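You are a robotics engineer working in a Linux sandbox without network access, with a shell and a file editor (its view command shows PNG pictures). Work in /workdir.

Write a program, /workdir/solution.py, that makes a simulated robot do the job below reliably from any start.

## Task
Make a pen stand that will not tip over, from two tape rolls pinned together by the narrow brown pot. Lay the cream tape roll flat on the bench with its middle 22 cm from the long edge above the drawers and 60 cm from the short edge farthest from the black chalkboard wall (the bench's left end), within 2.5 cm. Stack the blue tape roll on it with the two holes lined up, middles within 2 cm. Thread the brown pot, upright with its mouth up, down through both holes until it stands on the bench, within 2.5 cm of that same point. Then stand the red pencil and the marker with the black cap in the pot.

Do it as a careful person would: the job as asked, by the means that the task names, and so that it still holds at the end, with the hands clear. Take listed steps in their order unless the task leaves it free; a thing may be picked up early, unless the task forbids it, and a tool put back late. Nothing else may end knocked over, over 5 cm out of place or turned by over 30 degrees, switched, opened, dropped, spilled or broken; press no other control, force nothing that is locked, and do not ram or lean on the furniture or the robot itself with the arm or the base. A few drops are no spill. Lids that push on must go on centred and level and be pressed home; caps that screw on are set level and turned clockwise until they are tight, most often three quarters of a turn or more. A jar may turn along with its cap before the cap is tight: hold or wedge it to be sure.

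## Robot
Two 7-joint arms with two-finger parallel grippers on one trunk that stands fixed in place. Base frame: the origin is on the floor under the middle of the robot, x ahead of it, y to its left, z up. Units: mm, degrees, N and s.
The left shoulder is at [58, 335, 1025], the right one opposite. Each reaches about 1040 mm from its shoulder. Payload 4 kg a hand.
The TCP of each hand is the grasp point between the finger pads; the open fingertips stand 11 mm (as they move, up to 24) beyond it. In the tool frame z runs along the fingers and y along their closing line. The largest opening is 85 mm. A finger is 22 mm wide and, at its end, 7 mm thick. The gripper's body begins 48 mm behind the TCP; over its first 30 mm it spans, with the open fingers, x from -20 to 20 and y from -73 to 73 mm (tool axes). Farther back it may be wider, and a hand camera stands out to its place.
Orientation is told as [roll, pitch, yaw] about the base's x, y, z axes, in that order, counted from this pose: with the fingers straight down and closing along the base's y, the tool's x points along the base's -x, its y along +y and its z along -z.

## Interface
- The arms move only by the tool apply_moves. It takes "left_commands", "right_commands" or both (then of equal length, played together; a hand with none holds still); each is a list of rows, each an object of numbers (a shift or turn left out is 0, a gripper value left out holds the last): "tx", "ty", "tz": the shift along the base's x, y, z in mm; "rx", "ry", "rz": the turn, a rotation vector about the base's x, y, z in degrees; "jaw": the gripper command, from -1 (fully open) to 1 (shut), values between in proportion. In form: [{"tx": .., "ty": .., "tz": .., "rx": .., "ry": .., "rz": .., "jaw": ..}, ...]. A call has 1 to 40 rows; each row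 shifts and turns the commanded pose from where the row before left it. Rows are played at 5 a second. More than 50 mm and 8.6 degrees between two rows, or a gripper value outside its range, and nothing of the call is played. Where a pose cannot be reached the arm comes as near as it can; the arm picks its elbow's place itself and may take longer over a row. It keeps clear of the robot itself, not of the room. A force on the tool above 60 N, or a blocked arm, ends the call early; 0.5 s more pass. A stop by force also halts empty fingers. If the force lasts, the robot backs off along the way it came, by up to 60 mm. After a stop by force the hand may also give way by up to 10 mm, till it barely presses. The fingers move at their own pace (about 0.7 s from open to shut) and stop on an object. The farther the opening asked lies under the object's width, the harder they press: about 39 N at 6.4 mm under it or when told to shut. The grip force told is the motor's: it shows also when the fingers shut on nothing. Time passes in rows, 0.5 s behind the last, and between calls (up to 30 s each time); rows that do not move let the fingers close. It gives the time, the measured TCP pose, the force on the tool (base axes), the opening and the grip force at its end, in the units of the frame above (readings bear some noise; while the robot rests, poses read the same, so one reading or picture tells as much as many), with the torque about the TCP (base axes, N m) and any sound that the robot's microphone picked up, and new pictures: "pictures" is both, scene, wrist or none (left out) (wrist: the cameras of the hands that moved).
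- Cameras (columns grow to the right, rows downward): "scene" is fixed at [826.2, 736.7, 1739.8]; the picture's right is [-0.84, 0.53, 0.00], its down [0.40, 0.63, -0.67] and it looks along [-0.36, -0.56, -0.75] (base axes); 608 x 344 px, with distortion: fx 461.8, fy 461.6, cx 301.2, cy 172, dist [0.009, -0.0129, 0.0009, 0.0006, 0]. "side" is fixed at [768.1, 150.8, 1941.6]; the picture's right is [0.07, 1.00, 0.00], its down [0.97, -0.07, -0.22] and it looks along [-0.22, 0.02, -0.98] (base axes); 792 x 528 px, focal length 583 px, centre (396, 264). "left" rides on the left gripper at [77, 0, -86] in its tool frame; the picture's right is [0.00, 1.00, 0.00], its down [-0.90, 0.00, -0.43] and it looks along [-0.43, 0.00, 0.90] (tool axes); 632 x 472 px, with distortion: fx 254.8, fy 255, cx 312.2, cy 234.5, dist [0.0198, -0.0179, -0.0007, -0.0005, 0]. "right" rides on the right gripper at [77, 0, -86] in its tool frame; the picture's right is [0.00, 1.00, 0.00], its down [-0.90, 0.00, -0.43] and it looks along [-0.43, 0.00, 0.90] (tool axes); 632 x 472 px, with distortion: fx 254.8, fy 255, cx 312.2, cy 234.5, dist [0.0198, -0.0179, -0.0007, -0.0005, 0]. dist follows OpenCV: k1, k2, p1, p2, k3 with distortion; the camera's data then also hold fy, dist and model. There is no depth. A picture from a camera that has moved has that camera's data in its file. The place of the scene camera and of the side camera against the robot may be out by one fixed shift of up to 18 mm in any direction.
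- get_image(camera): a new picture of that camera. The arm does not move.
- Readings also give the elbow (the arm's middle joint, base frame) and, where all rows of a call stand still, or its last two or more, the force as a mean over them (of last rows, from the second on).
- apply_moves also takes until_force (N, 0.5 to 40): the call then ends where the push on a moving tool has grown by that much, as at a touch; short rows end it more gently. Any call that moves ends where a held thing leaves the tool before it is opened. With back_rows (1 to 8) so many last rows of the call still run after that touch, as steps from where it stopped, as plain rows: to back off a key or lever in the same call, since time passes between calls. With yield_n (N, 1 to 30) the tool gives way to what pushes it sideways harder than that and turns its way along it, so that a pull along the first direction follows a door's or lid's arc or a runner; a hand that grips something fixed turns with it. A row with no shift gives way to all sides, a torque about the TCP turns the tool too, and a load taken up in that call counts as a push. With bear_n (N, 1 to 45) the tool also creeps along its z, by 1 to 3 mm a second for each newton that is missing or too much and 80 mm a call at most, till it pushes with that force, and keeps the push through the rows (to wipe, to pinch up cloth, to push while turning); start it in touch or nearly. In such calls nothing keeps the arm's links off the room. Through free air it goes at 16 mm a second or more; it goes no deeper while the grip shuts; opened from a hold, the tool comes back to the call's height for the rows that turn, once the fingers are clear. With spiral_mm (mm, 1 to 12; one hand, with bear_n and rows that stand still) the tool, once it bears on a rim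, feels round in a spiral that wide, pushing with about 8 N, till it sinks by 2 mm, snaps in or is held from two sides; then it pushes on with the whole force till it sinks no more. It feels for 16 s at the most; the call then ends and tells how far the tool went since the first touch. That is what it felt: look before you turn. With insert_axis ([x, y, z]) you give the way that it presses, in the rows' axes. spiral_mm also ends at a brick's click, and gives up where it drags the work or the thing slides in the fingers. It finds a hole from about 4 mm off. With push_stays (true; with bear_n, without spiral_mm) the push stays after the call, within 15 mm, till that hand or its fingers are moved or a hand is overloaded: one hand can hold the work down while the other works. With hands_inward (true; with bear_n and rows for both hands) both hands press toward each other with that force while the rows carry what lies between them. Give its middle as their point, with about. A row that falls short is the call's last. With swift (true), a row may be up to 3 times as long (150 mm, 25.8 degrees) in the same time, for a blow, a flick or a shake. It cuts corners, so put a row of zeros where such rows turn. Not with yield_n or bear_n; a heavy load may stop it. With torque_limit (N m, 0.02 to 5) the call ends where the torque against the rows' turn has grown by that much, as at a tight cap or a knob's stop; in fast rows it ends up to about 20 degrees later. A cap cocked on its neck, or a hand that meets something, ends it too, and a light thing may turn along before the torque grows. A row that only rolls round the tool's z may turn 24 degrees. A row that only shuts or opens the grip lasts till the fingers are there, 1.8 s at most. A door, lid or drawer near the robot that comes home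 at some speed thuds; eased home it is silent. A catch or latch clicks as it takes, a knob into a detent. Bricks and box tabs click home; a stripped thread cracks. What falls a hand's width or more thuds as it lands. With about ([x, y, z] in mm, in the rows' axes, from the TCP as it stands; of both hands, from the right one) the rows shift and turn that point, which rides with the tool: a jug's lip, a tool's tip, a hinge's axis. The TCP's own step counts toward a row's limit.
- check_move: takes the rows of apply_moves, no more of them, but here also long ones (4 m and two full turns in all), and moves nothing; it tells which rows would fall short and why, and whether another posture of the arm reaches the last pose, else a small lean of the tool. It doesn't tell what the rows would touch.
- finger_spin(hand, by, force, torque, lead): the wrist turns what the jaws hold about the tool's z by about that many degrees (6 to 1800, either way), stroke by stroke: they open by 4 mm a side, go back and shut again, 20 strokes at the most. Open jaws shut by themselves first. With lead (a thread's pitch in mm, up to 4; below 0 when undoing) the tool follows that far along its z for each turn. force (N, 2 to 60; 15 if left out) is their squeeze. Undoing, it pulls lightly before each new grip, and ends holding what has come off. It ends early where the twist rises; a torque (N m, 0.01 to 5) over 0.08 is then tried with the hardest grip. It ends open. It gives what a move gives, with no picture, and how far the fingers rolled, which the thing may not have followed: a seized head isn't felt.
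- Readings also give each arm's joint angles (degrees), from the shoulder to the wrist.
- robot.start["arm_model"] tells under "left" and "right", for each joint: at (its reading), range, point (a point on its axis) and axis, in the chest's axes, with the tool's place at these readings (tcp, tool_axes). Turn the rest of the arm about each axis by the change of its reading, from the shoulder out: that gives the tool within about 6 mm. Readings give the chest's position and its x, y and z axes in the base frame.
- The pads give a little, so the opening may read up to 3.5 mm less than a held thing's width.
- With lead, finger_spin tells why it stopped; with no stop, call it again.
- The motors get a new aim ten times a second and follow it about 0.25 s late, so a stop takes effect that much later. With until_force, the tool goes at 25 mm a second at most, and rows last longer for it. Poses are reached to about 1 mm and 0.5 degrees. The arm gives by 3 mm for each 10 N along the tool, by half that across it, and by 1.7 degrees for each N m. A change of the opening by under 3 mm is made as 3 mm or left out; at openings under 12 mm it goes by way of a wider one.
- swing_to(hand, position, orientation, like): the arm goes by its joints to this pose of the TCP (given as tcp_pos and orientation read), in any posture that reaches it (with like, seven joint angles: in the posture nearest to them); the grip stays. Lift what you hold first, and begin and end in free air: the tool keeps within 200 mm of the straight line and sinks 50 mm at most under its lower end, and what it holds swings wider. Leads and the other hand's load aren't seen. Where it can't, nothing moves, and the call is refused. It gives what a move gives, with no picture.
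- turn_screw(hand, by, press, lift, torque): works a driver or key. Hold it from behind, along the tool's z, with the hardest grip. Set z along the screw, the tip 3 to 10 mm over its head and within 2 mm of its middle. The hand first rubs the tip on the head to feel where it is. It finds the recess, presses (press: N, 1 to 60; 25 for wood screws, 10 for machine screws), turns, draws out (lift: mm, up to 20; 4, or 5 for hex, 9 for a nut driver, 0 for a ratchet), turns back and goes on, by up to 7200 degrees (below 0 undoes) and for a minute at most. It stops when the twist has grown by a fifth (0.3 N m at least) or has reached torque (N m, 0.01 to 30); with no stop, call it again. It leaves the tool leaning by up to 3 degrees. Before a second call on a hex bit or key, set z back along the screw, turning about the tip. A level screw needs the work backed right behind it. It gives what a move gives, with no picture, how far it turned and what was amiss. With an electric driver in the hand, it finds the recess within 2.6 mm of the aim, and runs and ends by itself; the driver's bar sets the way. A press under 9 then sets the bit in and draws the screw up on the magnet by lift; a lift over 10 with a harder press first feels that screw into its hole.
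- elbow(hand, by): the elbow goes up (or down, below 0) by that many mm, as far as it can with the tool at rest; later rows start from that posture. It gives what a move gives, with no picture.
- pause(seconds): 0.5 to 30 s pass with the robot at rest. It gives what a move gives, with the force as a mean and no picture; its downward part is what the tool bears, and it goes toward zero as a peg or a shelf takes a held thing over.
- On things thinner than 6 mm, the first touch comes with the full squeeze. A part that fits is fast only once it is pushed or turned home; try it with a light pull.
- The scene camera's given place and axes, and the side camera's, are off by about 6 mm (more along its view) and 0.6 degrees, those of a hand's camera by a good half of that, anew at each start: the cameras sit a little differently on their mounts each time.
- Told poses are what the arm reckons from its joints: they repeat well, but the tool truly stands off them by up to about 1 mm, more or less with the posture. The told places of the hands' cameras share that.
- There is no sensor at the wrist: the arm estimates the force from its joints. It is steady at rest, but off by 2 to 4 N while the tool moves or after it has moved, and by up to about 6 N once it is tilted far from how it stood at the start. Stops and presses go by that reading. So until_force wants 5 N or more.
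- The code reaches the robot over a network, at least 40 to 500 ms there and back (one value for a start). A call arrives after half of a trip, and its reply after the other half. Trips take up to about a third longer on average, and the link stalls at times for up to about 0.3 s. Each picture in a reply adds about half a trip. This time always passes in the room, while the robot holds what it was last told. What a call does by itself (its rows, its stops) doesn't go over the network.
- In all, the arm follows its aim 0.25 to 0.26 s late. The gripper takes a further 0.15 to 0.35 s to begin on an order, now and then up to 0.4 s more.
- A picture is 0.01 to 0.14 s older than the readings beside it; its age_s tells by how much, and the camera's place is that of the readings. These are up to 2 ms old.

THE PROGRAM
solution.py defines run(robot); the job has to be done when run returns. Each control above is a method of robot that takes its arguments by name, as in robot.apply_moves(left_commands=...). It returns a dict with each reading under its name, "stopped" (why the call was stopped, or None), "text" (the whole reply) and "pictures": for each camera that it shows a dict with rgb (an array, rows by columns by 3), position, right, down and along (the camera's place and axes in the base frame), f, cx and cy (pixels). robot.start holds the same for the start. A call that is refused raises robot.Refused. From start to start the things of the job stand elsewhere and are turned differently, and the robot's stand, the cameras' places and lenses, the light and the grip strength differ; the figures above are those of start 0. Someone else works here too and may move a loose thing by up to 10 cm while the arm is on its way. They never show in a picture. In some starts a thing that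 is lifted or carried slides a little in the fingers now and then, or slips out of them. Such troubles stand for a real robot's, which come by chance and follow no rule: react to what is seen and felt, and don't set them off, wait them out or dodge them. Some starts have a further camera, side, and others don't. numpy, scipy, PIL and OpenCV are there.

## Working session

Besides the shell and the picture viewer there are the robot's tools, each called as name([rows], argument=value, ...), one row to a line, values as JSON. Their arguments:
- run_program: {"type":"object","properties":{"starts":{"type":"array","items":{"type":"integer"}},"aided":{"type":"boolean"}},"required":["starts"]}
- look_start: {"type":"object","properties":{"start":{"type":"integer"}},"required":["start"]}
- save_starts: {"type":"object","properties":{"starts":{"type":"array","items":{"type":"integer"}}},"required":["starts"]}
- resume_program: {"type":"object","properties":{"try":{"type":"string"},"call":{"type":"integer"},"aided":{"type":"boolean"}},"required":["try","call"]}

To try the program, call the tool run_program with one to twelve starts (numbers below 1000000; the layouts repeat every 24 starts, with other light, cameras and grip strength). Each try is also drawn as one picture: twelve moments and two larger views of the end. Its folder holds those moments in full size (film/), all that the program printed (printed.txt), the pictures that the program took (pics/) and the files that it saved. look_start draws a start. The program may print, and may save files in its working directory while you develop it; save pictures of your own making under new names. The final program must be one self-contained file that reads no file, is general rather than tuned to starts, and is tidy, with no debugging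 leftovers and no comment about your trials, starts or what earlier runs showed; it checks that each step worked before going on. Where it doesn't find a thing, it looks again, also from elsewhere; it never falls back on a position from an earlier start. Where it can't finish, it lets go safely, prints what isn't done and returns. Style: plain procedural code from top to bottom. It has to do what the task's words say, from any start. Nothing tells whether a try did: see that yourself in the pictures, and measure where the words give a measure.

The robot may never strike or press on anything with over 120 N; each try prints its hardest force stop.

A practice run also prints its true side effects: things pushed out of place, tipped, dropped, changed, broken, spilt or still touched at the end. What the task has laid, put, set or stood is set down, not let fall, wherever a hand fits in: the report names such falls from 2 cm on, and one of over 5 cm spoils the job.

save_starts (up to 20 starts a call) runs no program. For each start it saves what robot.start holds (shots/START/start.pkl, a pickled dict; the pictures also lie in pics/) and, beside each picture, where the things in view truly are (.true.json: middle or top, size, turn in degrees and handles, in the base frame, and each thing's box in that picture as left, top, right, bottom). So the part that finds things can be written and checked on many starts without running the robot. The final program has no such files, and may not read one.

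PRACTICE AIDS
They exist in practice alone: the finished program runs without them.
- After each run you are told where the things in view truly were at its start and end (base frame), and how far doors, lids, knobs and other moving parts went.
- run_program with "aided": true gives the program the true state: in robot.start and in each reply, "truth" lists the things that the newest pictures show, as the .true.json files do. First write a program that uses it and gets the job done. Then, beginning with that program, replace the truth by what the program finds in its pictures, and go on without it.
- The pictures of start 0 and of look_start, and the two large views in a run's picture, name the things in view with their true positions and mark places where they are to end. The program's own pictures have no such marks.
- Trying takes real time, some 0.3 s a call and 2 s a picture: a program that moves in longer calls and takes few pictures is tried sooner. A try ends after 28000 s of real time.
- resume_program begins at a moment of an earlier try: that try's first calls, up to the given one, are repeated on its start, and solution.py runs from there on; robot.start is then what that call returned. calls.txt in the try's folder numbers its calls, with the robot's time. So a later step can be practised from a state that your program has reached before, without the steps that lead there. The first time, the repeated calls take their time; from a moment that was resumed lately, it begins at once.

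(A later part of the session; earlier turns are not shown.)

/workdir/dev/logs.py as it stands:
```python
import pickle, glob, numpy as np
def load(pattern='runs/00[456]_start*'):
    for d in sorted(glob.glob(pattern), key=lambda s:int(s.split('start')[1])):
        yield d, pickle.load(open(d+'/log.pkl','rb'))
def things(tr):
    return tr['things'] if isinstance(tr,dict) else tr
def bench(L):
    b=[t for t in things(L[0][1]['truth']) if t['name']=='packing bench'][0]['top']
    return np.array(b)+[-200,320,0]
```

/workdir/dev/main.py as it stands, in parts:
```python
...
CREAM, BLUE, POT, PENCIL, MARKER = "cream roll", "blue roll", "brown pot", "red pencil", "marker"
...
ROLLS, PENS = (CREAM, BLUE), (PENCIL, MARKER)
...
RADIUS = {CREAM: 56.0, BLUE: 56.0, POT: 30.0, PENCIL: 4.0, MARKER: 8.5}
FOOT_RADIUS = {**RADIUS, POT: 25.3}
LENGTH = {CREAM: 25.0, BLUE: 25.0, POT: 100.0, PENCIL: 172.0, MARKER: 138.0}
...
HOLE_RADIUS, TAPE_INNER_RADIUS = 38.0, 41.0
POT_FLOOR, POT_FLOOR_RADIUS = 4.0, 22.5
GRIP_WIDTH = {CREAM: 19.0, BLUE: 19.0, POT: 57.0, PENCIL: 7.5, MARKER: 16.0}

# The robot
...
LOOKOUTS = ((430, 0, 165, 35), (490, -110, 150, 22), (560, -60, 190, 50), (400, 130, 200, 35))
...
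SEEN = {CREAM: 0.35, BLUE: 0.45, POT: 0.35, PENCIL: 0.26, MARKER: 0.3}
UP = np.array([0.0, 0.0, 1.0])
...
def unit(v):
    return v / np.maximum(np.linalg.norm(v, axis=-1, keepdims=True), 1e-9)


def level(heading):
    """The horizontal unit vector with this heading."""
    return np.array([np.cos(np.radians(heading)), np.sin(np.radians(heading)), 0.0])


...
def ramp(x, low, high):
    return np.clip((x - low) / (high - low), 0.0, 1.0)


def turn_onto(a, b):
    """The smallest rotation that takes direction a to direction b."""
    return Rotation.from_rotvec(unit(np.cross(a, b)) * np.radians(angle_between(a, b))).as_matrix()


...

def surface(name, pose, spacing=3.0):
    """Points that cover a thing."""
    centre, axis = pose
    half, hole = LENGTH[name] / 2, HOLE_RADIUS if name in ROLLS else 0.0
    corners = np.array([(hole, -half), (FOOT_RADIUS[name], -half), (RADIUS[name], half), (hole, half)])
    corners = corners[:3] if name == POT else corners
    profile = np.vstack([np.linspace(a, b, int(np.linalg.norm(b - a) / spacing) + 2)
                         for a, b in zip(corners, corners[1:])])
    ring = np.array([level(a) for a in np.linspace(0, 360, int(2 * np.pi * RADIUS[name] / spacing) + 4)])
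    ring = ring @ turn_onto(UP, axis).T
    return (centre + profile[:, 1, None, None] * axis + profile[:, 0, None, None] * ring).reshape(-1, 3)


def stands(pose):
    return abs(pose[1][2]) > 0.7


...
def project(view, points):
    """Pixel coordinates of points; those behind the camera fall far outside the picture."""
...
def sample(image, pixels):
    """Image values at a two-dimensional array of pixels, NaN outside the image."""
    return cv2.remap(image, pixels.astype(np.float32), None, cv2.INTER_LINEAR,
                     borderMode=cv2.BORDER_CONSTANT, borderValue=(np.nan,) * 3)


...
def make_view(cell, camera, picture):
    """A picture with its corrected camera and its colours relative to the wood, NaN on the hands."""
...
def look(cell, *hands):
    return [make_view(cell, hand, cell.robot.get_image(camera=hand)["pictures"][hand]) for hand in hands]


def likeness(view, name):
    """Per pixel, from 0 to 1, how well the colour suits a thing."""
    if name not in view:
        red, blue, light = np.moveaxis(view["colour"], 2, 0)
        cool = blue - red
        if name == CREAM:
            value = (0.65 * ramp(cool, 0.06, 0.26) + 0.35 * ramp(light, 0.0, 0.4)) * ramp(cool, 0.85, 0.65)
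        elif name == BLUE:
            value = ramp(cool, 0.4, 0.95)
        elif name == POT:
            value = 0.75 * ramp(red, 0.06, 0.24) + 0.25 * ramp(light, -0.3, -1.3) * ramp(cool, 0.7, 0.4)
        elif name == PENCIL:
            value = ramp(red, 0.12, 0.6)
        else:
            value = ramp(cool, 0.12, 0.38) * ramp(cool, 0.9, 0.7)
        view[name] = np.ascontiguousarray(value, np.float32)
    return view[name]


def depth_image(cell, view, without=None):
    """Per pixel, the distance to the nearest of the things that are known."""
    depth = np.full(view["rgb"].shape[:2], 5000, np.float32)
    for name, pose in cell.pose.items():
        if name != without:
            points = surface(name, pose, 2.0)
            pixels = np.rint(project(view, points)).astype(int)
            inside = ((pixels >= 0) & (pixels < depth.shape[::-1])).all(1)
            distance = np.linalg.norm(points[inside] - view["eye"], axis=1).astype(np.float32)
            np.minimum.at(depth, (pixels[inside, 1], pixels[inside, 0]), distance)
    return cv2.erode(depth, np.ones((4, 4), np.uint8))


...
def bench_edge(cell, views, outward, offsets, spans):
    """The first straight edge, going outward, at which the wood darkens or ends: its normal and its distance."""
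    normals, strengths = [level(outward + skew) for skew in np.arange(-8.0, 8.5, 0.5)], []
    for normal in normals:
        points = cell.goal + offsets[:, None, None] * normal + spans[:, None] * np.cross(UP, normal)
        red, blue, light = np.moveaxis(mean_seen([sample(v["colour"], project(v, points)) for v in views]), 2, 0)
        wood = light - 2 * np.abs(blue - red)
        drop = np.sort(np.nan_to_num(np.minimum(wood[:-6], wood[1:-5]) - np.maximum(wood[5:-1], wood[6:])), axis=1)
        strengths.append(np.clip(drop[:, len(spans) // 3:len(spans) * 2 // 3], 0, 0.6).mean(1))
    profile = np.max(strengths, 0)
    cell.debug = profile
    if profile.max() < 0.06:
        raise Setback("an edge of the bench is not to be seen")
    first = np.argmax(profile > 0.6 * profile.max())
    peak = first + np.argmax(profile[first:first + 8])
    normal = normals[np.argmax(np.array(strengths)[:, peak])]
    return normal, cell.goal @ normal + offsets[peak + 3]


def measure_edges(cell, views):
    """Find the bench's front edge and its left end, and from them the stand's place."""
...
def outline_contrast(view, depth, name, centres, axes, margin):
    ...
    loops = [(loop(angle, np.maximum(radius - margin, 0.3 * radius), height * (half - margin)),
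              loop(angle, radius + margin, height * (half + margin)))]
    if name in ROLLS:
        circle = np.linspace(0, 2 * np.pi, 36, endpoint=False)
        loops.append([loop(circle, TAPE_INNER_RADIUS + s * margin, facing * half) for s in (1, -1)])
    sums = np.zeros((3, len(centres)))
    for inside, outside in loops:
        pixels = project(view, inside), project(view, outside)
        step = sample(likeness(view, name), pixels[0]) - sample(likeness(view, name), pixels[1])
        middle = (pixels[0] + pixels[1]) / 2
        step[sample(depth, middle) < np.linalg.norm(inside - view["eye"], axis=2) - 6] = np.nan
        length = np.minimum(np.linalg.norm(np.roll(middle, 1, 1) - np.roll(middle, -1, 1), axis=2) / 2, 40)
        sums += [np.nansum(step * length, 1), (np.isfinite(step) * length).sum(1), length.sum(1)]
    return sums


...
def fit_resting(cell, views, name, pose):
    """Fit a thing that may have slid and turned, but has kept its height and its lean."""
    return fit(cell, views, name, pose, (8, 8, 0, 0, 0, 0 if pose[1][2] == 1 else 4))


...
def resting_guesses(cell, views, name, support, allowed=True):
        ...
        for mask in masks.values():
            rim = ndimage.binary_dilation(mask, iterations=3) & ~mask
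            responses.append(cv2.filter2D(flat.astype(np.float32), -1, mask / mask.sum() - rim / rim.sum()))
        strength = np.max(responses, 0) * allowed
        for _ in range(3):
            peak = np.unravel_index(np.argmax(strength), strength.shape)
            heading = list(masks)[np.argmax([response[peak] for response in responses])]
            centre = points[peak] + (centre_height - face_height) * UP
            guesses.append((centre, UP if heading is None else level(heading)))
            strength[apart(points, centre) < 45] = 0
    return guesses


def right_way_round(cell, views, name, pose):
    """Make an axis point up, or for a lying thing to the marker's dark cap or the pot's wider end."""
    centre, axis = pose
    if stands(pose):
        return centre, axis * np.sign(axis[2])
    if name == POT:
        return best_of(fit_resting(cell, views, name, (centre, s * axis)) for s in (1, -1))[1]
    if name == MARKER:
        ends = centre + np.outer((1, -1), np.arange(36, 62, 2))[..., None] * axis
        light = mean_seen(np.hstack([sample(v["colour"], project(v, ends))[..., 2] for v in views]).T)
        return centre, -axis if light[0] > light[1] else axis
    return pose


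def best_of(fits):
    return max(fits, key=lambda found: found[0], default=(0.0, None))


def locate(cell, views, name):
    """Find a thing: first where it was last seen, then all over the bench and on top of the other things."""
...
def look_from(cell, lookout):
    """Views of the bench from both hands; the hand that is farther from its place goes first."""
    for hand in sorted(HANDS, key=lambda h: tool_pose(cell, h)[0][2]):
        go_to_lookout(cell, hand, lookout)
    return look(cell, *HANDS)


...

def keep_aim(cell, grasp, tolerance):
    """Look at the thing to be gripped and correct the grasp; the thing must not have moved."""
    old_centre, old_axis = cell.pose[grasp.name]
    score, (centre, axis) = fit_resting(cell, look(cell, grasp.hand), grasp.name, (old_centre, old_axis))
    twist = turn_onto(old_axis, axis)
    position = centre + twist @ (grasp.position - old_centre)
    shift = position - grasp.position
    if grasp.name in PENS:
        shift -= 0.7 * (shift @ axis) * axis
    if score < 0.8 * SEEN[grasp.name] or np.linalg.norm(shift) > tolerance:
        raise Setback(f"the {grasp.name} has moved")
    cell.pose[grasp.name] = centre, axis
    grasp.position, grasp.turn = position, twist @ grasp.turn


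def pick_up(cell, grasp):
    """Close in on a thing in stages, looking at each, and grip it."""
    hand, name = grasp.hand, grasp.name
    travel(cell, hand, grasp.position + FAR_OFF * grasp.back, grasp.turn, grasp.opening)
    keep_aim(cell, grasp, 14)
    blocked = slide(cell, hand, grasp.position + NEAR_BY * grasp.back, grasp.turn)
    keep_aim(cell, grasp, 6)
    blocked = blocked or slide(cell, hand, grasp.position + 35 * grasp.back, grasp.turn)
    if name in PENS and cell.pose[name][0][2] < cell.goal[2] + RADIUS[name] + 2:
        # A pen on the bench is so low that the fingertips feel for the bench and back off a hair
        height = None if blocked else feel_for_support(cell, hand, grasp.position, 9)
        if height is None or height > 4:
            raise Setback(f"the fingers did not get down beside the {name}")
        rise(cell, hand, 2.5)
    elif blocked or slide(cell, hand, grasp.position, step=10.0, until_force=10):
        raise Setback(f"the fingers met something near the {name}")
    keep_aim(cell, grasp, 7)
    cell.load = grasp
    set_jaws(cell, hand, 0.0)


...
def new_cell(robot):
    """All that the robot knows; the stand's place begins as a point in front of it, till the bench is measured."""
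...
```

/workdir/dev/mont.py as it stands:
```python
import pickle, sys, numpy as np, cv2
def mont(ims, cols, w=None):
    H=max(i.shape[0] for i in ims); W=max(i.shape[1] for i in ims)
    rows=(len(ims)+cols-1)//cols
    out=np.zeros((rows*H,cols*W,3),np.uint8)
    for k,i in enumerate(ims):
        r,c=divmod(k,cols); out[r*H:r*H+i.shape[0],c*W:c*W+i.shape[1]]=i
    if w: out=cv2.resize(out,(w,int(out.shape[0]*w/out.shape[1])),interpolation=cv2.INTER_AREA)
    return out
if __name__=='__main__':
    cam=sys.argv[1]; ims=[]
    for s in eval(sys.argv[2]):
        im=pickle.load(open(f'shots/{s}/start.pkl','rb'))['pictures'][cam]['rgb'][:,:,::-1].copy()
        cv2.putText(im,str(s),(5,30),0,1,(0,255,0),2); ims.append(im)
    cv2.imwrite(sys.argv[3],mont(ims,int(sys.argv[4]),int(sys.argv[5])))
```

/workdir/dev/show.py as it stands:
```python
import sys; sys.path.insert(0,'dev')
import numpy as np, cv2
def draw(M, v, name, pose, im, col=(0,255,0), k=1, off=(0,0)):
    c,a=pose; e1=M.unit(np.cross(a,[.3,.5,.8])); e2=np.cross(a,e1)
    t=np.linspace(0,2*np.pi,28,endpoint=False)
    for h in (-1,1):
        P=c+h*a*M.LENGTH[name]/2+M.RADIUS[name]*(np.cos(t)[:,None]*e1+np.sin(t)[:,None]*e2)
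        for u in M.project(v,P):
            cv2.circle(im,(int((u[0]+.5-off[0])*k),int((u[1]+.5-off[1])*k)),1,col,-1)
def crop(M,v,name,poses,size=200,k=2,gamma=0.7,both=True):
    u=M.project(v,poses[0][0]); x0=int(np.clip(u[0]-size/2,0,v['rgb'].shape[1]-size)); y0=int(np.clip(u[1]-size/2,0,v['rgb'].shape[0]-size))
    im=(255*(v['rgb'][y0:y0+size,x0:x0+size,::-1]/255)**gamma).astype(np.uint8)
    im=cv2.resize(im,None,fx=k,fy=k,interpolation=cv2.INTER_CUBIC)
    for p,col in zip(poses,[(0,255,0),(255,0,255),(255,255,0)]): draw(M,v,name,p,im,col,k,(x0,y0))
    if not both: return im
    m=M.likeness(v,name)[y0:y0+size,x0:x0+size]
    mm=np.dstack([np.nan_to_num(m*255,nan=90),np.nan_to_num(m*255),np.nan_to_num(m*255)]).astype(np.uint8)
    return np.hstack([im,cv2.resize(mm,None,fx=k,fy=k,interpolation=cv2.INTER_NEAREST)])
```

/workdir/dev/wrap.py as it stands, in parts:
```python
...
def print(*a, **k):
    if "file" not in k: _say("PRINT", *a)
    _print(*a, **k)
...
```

```bash
cd /workdir; cat > dev/v.py <<'EOF'
import sys; sys.path.insert(0,'dev')
import main as M, pickle
from main import *
from logs import *
from show import *
from mont import mont
def session(d):
    L=pickle.load(open(d+'/log.pkl','rb'))
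    cell=new_cell(SimpleNamespace(start=L[0][1]))
    if 'truth' in L[0][1]: cell.goal=bench(L).astype(float)
    else:
        g=[l for l in open(d+'/dbg.txt') if ' goal ' in l][-1]
        cell.goal=np.array(g.split('[')[1].split(']')[0].split(),float)
    def view(k):
        r=L[k][1]; cell.now=r['readings']; c=r['args']['camera']; return make_view(cell,c,r['pictures'][c])
    for k,(t,r) in enumerate(L[1:7],1):
        if r['call']=='get_image': view(k)
    return L,cell,view
def full(v,name=None,poses=(),k=1.5):
    im=cv2.resize(v['rgb'][...,::-1].astype(np.uint8),None,fx=k,fy=k,interpolation=cv2.INTER_CUBIC)
    for p,col in zip(poses,[(0,255,0),(255,0,255),(255,255,0)]): draw(M,v,name,p,im,col,k)
    if name is None: return im
    m=M.likeness(v,name)
    mm=np.dstack([np.nan_to_num(m*255,nan=90),np.nan_to_num(m*255),np.nan_to_num(m*255)]).astype(np.uint8)
    return np.hstack([im,cv2.resize(mm,None,fx=k,fy=k,interpolation=cv2.INTER_NEAREST)])
def P(c,a): return np.array(c,float),unit(np.array(a,float))
EOF
cat > dev/t10.py <<'EOF'
from v import *
L,cell,view=session('runs/009_start17')
ims=[full(view(184),MARKER,[P([532,-85,858.5],[0,1,0]),P([533.7,-120.7,858.5],[-.03,1,0])],1.2)]
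L,cell,view=session('runs/009_start18')
print([(k,L[k][0],L[k][1]['call']) for k in range(136,146)])
for k in (143,144):
    v=view(k); ims.append(np.hstack([crop(M,v,MARKER,[P([707,15,923],[0,0,1])],126,3,0.8),crop(M,v,MARKER,[P([831.6,557.8,858.8],[1,-.04,0])],126,3,0.8)]))
W=max(i.shape[1] for i in ims)
cv2.imwrite('dev/m1.png',np.vstack([np.pad(i,((0,0),(0,W-i.shape[1]),(0,0))) for i in ims]))
EOF
python dev/t10.py
```

```text
[(136, 'run/do_step/set_down/g/feel_for_support/slide/follow/play', 'apply_moves'), (137, 'run/do_step/set_down/g/feel_for_support/slide/follow/play', 'apply_moves'), (138, 'run/do_step/let_go/set_jaws/play', 'apply_moves'), (139, 'run/do_step/let_go/rise/follow/play', 'apply_moves'), (140, 'run/survey/look_from/go_to_lookout/travel/follow/play', 'apply_moves'), (141, 'run/survey/look_from/go_to_lookout/travel/follow/play', 'apply_moves'), (142, 'run/survey/look_from/go_to_lookout', 'swing_to'), (143, 'run/survey/look_from/look', 'get_image'), (144, 'run/survey/look_from/look', 'get_image'), (145, 'run/do_step/pick_up/travel/follow/play', 'apply_moves')]
```

View /workdir/dev/m1.png

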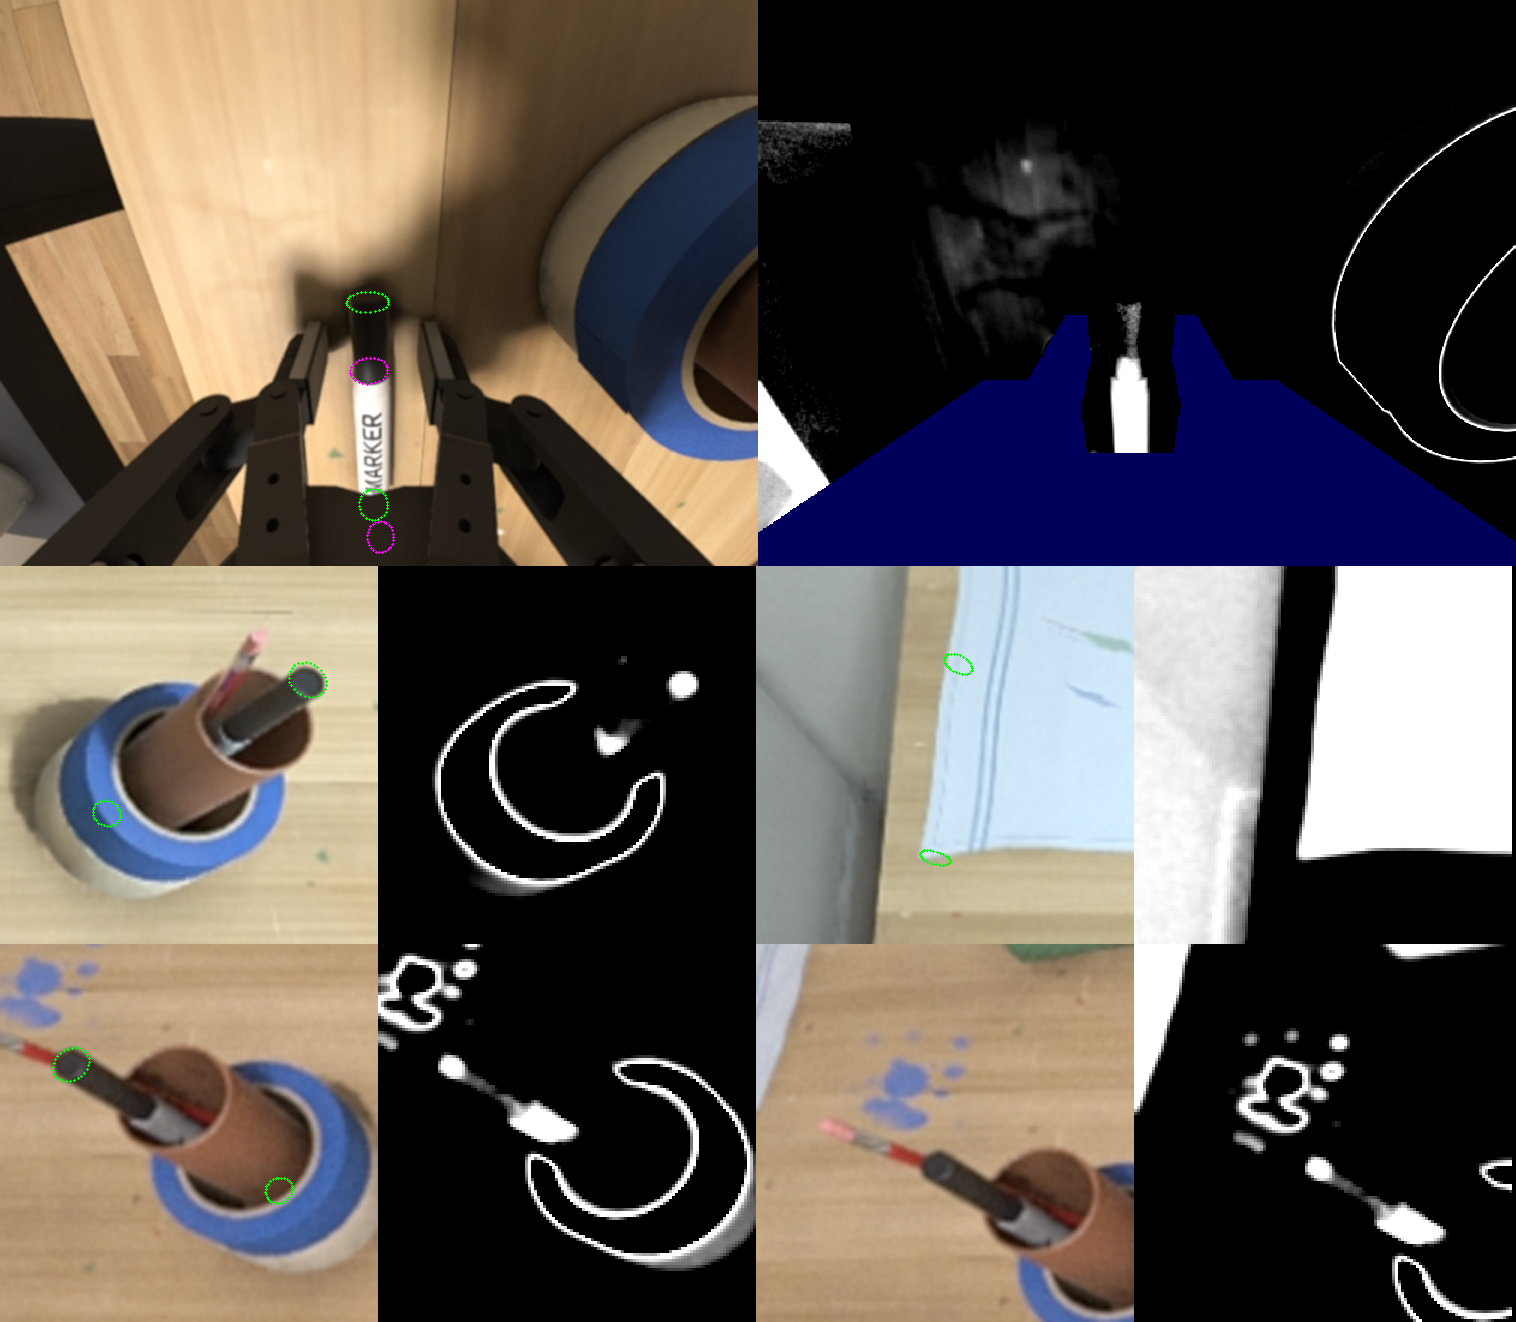

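```bash
cd /workdir; cat > dev/t11.py <<'EOF'
from v import *
import collections, glob, json
c=collections.Counter()
for f in glob.glob('shots/*/pics/*side.true.json')+glob.glob('shots/*/pics/*scene.true.json'):
    tr=things(json.load(open(f)))
    for t in tr: c[t['name']]+=1
print(c)
L,cell,view=session('runs/009_start18')
print([t for t in things(L[143][1]['truth']) if t['name'] in('marker','pencil')])
for d,k,pose in (('runs/009_start18',143,P([707,15,923],[0,0,1])),('runs/009_start18',144,P([707,15,923],[0,0,1])),('runs/009_start17',184,P([532,-83,858.5],[0,1,0])),('runs/009_start17',179,P([532,-83,858.5],[0,1,0])),('runs/009_start17',177,P([532,-83,858.5],[0,1,0])),('runs/009_start17',189,P([532,-83,858.5],[0,1,0]))):
    L,cell,view=session(d); v=view(k)
    s=np.arange(-76,80,6.)
    col=sample(v['colour'],project(v,(pose[0]+s[:,None]*pose[1])[None]))[0]
    print(d,k); print(' s    ',' '.join(f'{x:5.0f}' for x in s))
    for n,x in (('red  ',col[:,0]),('cool ',col[:,1]-col[:,0]),('light',col[:,2])): print(' '+n,' '.join(f'{y:5.2f}' for y in x))
EOF
python dev/t11.py
```

```text
Counter({'masking tape': 160, 'brush pot': 158, 'packing bench': 80, 'pencil': 80, 'marker': 80, 'marker cap': 80, 'left bench drawer': 32, 'middle bench drawer': 22})
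[{'name': 'pencil', 'centre': [719.0, 17.0, 933.0], 'size': [172.0, 8.0, 8.0], 'yaw': -84.0, 'tilt': 106, 'foot_top_z': [852.0, 1014.0]}, {'name': 'marker', 'centre': [707.0, 15.0, 919.0], 'size': [17.0, 17.0, 129.0], 'yaw': 16.0, 'tilt': 0, 'foot_top_z': [854.0, 983.0]}]
runs/009_start18 143
 s       -76   -70   -64   -58   -52   -46   -40   -34   -28   -22   -16   -10    -4     2     8    14    20    26    32    38    44    50    56    62    68    74
 red   -0.59 -0.50 -0.53 -0.48 -0.14  0.10  0.26  0.24  0.24  0.24  0.24  0.25  0.26  0.27  0.27  0.14 -0.09  0.01 -0.00  0.01  0.03  0.04  0.03 -0.10 -0.16 -0.04
 cool   1.37  1.28  1.34  1.26  0.49 -0.20 -0.41 -0.28 -0.26 -0.24 -0.24 -0.28 -0.32 -0.35 -0.37 -0.06  0.34  0.12  0.13  0.13  0.03  0.02  0.03  0.34  0.48  0.12
 light -1.01 -0.43 -0.37 -0.37 -0.04 -1.61 -1.86 -1.47 -1.22 -1.11 -1.05 -1.02 -0.99 -0.98 -0.95 -0.82 -1.01 -1.94 -1.69 -1.60 -1.63 -1.60 -1.51 -1.18 -1.09 -0.59
runs/009_start18 144
 s       -76   -70   -64   -58   -52   -46   -40   -34   -28   -22   -16   -10    -4     2     8    14    20    26    32    38    44    50    56    62    68    74
 red   -0.04  0.24  0.25  0.25  0.24  0.25  0.25  0.24  0.26  0.27  0.29  0.26  0.06 -0.13 -0.18 -0.17 -0.16 -0.07 -0.04 -0.01 -0.01 -0.02 -0.04 -0.09 -0.13  0.12
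 cool   0.27 -0.35 -0.33 -0.29 -0.29 -0.29 -0.29 -0.29 -0.32 -0.33 -0.36 -0.34  0.11  0.42  0.48  0.46  0.45  0.39  0.31  0.24  0.15  0.19  0.21  0.34  0.44  0.10
 light -0.25 -1.20 -1.14 -0.98 -0.85 -0.77 -0.71 -0.65 -0.62 -0.58 -0.56 -0.51 -0.25 -0.43 -0.38 -0.36 -0.24 -1.37 -1.69 -1.55 -1.47 -1.36 -1.34 -1.14 -1.19 -1.05
runs/009_start17 184
 s       -76   -70   -64   -58   -52   -46   -40   -34   -28   -22   -16   -10    -4     2     8    14    20    26    32    38    44    50    56    62    68    74
 red     nan   nan   nan   nan   nan   nan   nan   nan   nan -0.17 -0.19 -0.17 -0.17 -0.18 -0.19 -0.19 -0.19 -0.15 -0.16 -0.09 -0.02 -0.05 -0.07 -0.05  0.03  0.06
 cool    nan   nan   nan   nan   nan   nan   nan   nan   nan  0.46  0.50  0.47  0.46  0.48  0.51  0.49  0.49  0.45  0.45  0.33  0.17  0.18  0.18  0.17 -0.05 -0.17
 light   nan   nan   nan   nan   nan   nan   nan   nan   nan -0.11  0.43  0.03 -0.15  0.15  0.57  0.56  0.56 -0.57 -0.79 -1.53 -2.04 -2.10 -2.15 -2.26 -1.51 -1.68
runs/009_start17 179
 s       -76   -70   -64   -58   -52   -46   -40   -34   -28   -22   -16   -10    -4     2     8    14    20    26    32    38    44    50    56    62    68    74
 red   -0.17 -0.19 -0.20 -0.20 -0.18 -0.18 -0.19 -0.20 -0.20 -0.18 -0.20 -0.19 -0.20 -0.19 -0.20 -0.19 -0.19 -0.17 -0.17 -0.17 -0.16 -0.16 -0.15 -0.09 -0.00  0.07
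 cool   0.44  0.50  0.51  0.52  0.50  0.50  0.51  0.52  0.52  0.50  0.52  0.50  0.52  0.51  0.52  0.51  0.50  0.47  0.49  0.49  0.49  0.48  0.44  0.31  0.10 -0.22
 light  0.43  0.46  0.47  0.47 -0.18 -0.11  0.08  0.30  0.04  0.04  0.30 -0.16  0.28  0.02  0.47  0.46  0.45 -0.36 -0.41 -0.37 -0.36 -0.60 -1.14 -1.75 -1.81 -1.69
runs/009_start17 177
 s       -76   -70   -64   -58   -52   -46   -40   -34   -28   -22   -16   -10    -4     2     8    14    20    26    32    38    44    50    56    62    68    74
 red   -0.10 -0.20 -0.20 -0.20 -0.20 -0.19 -0.20 -0.19 -0.19 -0.20 -0.18 -0.20 -0.20 -0.19 -0.20 -0.20 -0.20 -0.20 -0.17 -0.17 -0.17 -0.17 -0.17 -0.16 -0.13 -0.02
 cool   0.29  0.54  0.54  0.54  0.52  0.51  0.52  0.51  0.51  0.51  0.49  0.51  0.51  0.50  0.52  0.54  0.54  0.52  0.49  0.49  0.49  0.49  0.50  0.49  0.38  0.12
 light  0.23  0.39  0.39  0.39  0.25  0.08  0.31  0.08 -0.03  0.12 -0.04  0.18  0.16  0.11  0.27  0.39  0.39  0.17 -0.13 -0.09 -0.06 -0.04 -0.05 -0.15 -0.63 -0.73
runs/009_start17 189
 s       -76   -70   -64   -58   -52   -46   -40   -34   -28   -22   -16   -10    -4     2     8    14    20    26    32    38    44    50    56    62    68    74
 red   -0.02 -0.03 -0.18 -0.18 -0.20 -0.19 -0.18 -0.18 -0.18 -0.18 -0.17 -0.18 -0.19 -0.18 -0.17 -0.17 -0.19 -0.19 -0.19 -0.14 -0.14 -0.16 -0.17 -0.12 -0.09 -0.02
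 cool   0.05  0.15  0.48  0.49  0.50  0.51  0.49  0.49  0.49  0.50  0.49  0.49  0.50  0.51  0.48  0.49  0.51  0.49  0.49  0.41  0.44  0.46  0.43  0.41  0.36  0.07
 light -0.10 -0.45  0.41  0.44  0.44  0.45 -0.10 -0.08 -0.06  0.20 -0.06 -0.16  0.27 -0.09 -0.10 -0.08  0.45  0.44  0.15 -1.02 -1.02 -1.01 -1.01 -1.04 -1.11 -0.08
```

```bash
cd /workdir; python - <<'EOF'
s=open('dev/main.py').read()
def rep(a,b):
    global s
    assert s.count(a)==1,(s.count(a),a)
    s=s.replace(a,b)
rep('''POT_FLOOR, POT_FLOOR_RADIUS = 4.0, 22.5
''','''POT_FLOOR, POT_FLOOR_RADIUS = 4.0, 22.5
CAP, CAP_LENGTH = "marker's cap", 45.0
''')
rep('''def surface(name, pose, spacing=3.0):
    """Points that cover a thing."""
    centre, axis = pose
    half, hole = LENGTH[name] / 2, HOLE_RADIUS if name in ROLLS else 0.0
    corners = np.array([(hole, -half), (FOOT_RADIUS[name], -half), (RADIUS[name], half), (hole, half)])
    corners = corners[:3] if name == POT else corners
''','''def surface(name, pose, spacing=3.0, closed=False):
    """Points that cover a thing; closed covers its holes as well."""
    centre, axis = pose
    half, hole = LENGTH[name] / 2, HOLE_RADIUS if name in ROLLS and not closed else 0.0
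    corners = np.array([(hole, -half), (FOOT_RADIUS[name], -half), (RADIUS[name], half), (hole, half)])
    corners = corners[:3] if name == POT and not closed else corners
''')
rep('''        else:
            value = ramp(cool, 0.12, 0.38) * ramp(cool, 0.9, 0.7)
''','''        elif name == MARKER:
            value = ramp(cool, 0.12, 0.38) * ramp(cool, 0.9, 0.7)
        else:
            black = ramp(light, -0.5, -1.2) * ramp(red, 0.2, 0.08) * ramp(cool, 0.9, 0.7)
            value = np.maximum(black, likeness(view, MARKER))
''')
rep('''    """Per pixel, the distance to the nearest of the things that are known."""''','''    """Per pixel, the distance to the nearest of the things that are known; their dim insides count as hidden."""''')
rep("points = surface(name, pose, 2.0)","points = surface(name, pose, 2.0, closed=True)")
rep('''        step = sample(likeness(view, name), pixels[0]) - sample(likeness(view, name), pixels[1])
        middle = (pixels[0] + pixels[1]) / 2
        step[sample(depth, middle) < np.linalg.norm(inside - view["eye"], axis=2) - 6] = np.nan
''','''        step = np.subtract(*(sample(likeness(view, name), side) for side in pixels))
        if name == MARKER:
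            on_cap = height * half > half - CAP_LENGTH
            step[on_cap] = np.subtract(*(sample(likeness(view, CAP), side) for side in pixels))[on_cap]
        middle = (pixels[0] + pixels[1]) / 2
        step[sample(depth, middle) < np.linalg.norm(inside - view["eye"], axis=2) - 6] = np.nan
        if name in PENS:
            # Unlike the edge of something larger, a pen stands out on both of its sides
            step -= 0.25 * np.nan_to_num(np.abs(step - np.roll(step[:, ::-1], len(arc), 1)))
''')
rep('''            guesses.append((centre, UP if heading is None else level(heading)))
''','''            axes = [UP] if heading is None else [level(heading), -level(heading)][:1 if name == PENCIL else 2]
            guesses += [(centre, axis) for axis in axes]
''')
rep('''    """Make an axis point up, or for a lying thing to the marker's dark cap or the pot's wider end."""
    centre, axis = pose
    if stands(pose):
        return centre, axis * np.sign(axis[2])
    if name == POT:
        return best_of(fit_resting(cell, views, name, (centre, s * axis)) for s in (1, -1))[1]
''','''    """Make an axis point up, or to the dark cap of a lying marker."""
    centre, axis = pose
    if stands(pose):
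        return centre, axis * np.sign(axis[2])
''')
rep("def right_way_round(cell, views, name, pose):","def right_way_round(views, name, pose):")
rep("right_way_round(cell, views, name, pose)","right_way_round(views, name, pose)")
rep('''def keep_aim(cell, grasp, tolerance):
    """Look at the thing to be gripped and correct the grasp; the thing must not have moved."""
    old_centre, old_axis = cell.pose[grasp.name]
    score, (centre, axis) = fit_resting(cell, look(cell, grasp.hand), grasp.name, (old_centre, old_axis))
    twist = turn_onto(old_axis, axis)
    position = centre + twist @ (grasp.position - old_centre)
    shift = position - grasp.position
    if grasp.name in PENS:
        shift -= 0.7 * (shift @ axis) * axis
    if score < 0.8 * SEEN[grasp.name] or np.linalg.norm(shift) > tolerance:
''','''def keep_aim(cell, grasp, tolerance, lengthwise):
    """Look at the thing to be gripped and correct the grasp; the thing must not have moved.

    From close by the hand hides a pen's ends, so of a shift along the pen only the share lengthwise is believed.
    """
    old_centre, old_axis = cell.pose[grasp.name]
    score, (centre, axis) = fit_resting(cell, look(cell, grasp.hand), grasp.name, (old_centre, old_axis))
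    if grasp.name in PENS:
        centre = centre - (1 - lengthwise) * ((centre - old_centre) @ axis) * axis
    twist = turn_onto(old_axis, axis)
    position = centre + twist @ (grasp.position - old_centre)
    if score < 0.8 * SEEN[grasp.name] or np.linalg.norm(position - grasp.position) > tolerance:
''')
rep("keep_aim(cell, grasp, 14)","keep_aim(cell, grasp, 14, 0.8)")
rep("keep_aim(cell, grasp, 6)","keep_aim(cell, grasp, 7, 0.3)")
rep("keep_aim(cell, grasp, 7)\n","keep_aim(cell, grasp, 7, 0.0)\n")
rep("    cell.debug = profile\n","")
rep("the hand that is farther from its place goes first","the lower hand moves first")
open('dev/main.py','w').write(s)
EOF
cat > dev/t10.py <<'EOF'
from v import *
L,cell,view=session('runs/009_start17')
for k in (177,179,184,219,221,226):
    s,p=fit_resting(cell,[view(k)],MARKER,P([532,-83,858.5],[0,1,0])); print(k,round(s,2),p[0].round(1),p[1].round(2))
def surv(ks):
    vs=[view(k) for k in ks]; cell.pose={}
    measure_edges(cell,vs)
    for n in (BLUE,POT,PENCIL,MARKER):
        s=locate(cell,vs,n); print(n,round(s,2),*[x.round(2) for x in cell.pose.get(n,())])
surv((188,189))
L,cell,view=session('runs/009_start18')
surv((143,144))
print(fit_resting(cell,[view(143),view(144)],MARKER,P([831.6,557.8,858.8],[1,-.04,0])))
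EOF
time python dev/t10.py
cat dev/main.py > solution.py; cat >> solution.py <<'EOF'

def run(robot):
    cell = new_cell(robot)
    for lookout in LOOKOUTS:
        look_from(cell, lookout)
EOF
cat dev/wrap.py >> solution.py
```

```text
177 0.74 [532.6 -80.6 858.5] [0.01 1.   0.  ]
179 0.78 [532.4 -81.1 858.5] [0. 1. 0.]
184 0.51 [533.  -78.2 858.5] [-0.04  1.    0.  ]
219 0.83 [532.7 -80.  858.5] [0.01 1.   0.  ]
221 0.8 [532.2 -81.  858.5] [-0.  1.  0.]
226 0.6 [532.  -81.5 858.5] [0.01 1.   0.  ]
blue roll 0.11
brown pot 0.35 [654.21  -3.16 900.  ] [0. 0. 1.]
red pencil 0.76 [672.95  -2.31 930.02] [0.22 0.03 0.97]
marker 0.71 [531.5  -83.25 858.5 ] [0.01 1.   0.  ]
blue roll 0.06
brown pot 0.34
red pencil 0.11
marker 0.31 [1061.76  411.39  858.5 ] [-0.01  1.   -0.  ]
(np.float64(0.26134422972182686), (array([832.42773695, 557.73987998, 858.8       ]), array([ 0.99923036, -0.03922603,  0.        ])))
real	0m9.237s
user	0m8.804s
sys	0m0.435s
```

```bash
cd /workdir; sed -i 's/vs=\[view(k) for k in ks\]; cell.pose={}/vs=[view(k) for k in ks]; cell.pose={CREAM:(cell.goal+12.5*UP,UP)}/' dev/t10.py; python dev/t10.py | tail -9
```

```text
blue roll 0.66 [658.8   -4.05 887.5 ] [0. 0. 1.]
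brown pot 0.51 [655.73  -3.17 900.  ] [0. 0. 1.]
red pencil 0.76 [673.15  -2.71 929.83] [0.22 0.04 0.98]
marker 0.71 [531.46 -84.24 858.5 ] [0. 1. 0.]
blue roll 0.69 [7.1092e+02 4.9000e-01 8.8750e+02] [0. 0. 1.]
brown pot 0.5 [713.47   2.11 900.  ] [0. 0. 1.]
red pencil 0.33 [724.09  10.79 932.56] [-0.13  0.44  0.89]
marker 0.66 [703.71  14.38 919.68] [ 0.04 -0.    1.  ]
(np.float64(0.26053347573928354), (array([832.36114949, 557.7256191 , 858.8       ]), array([ 0.99905596, -0.04344178,  0.        ])))
```

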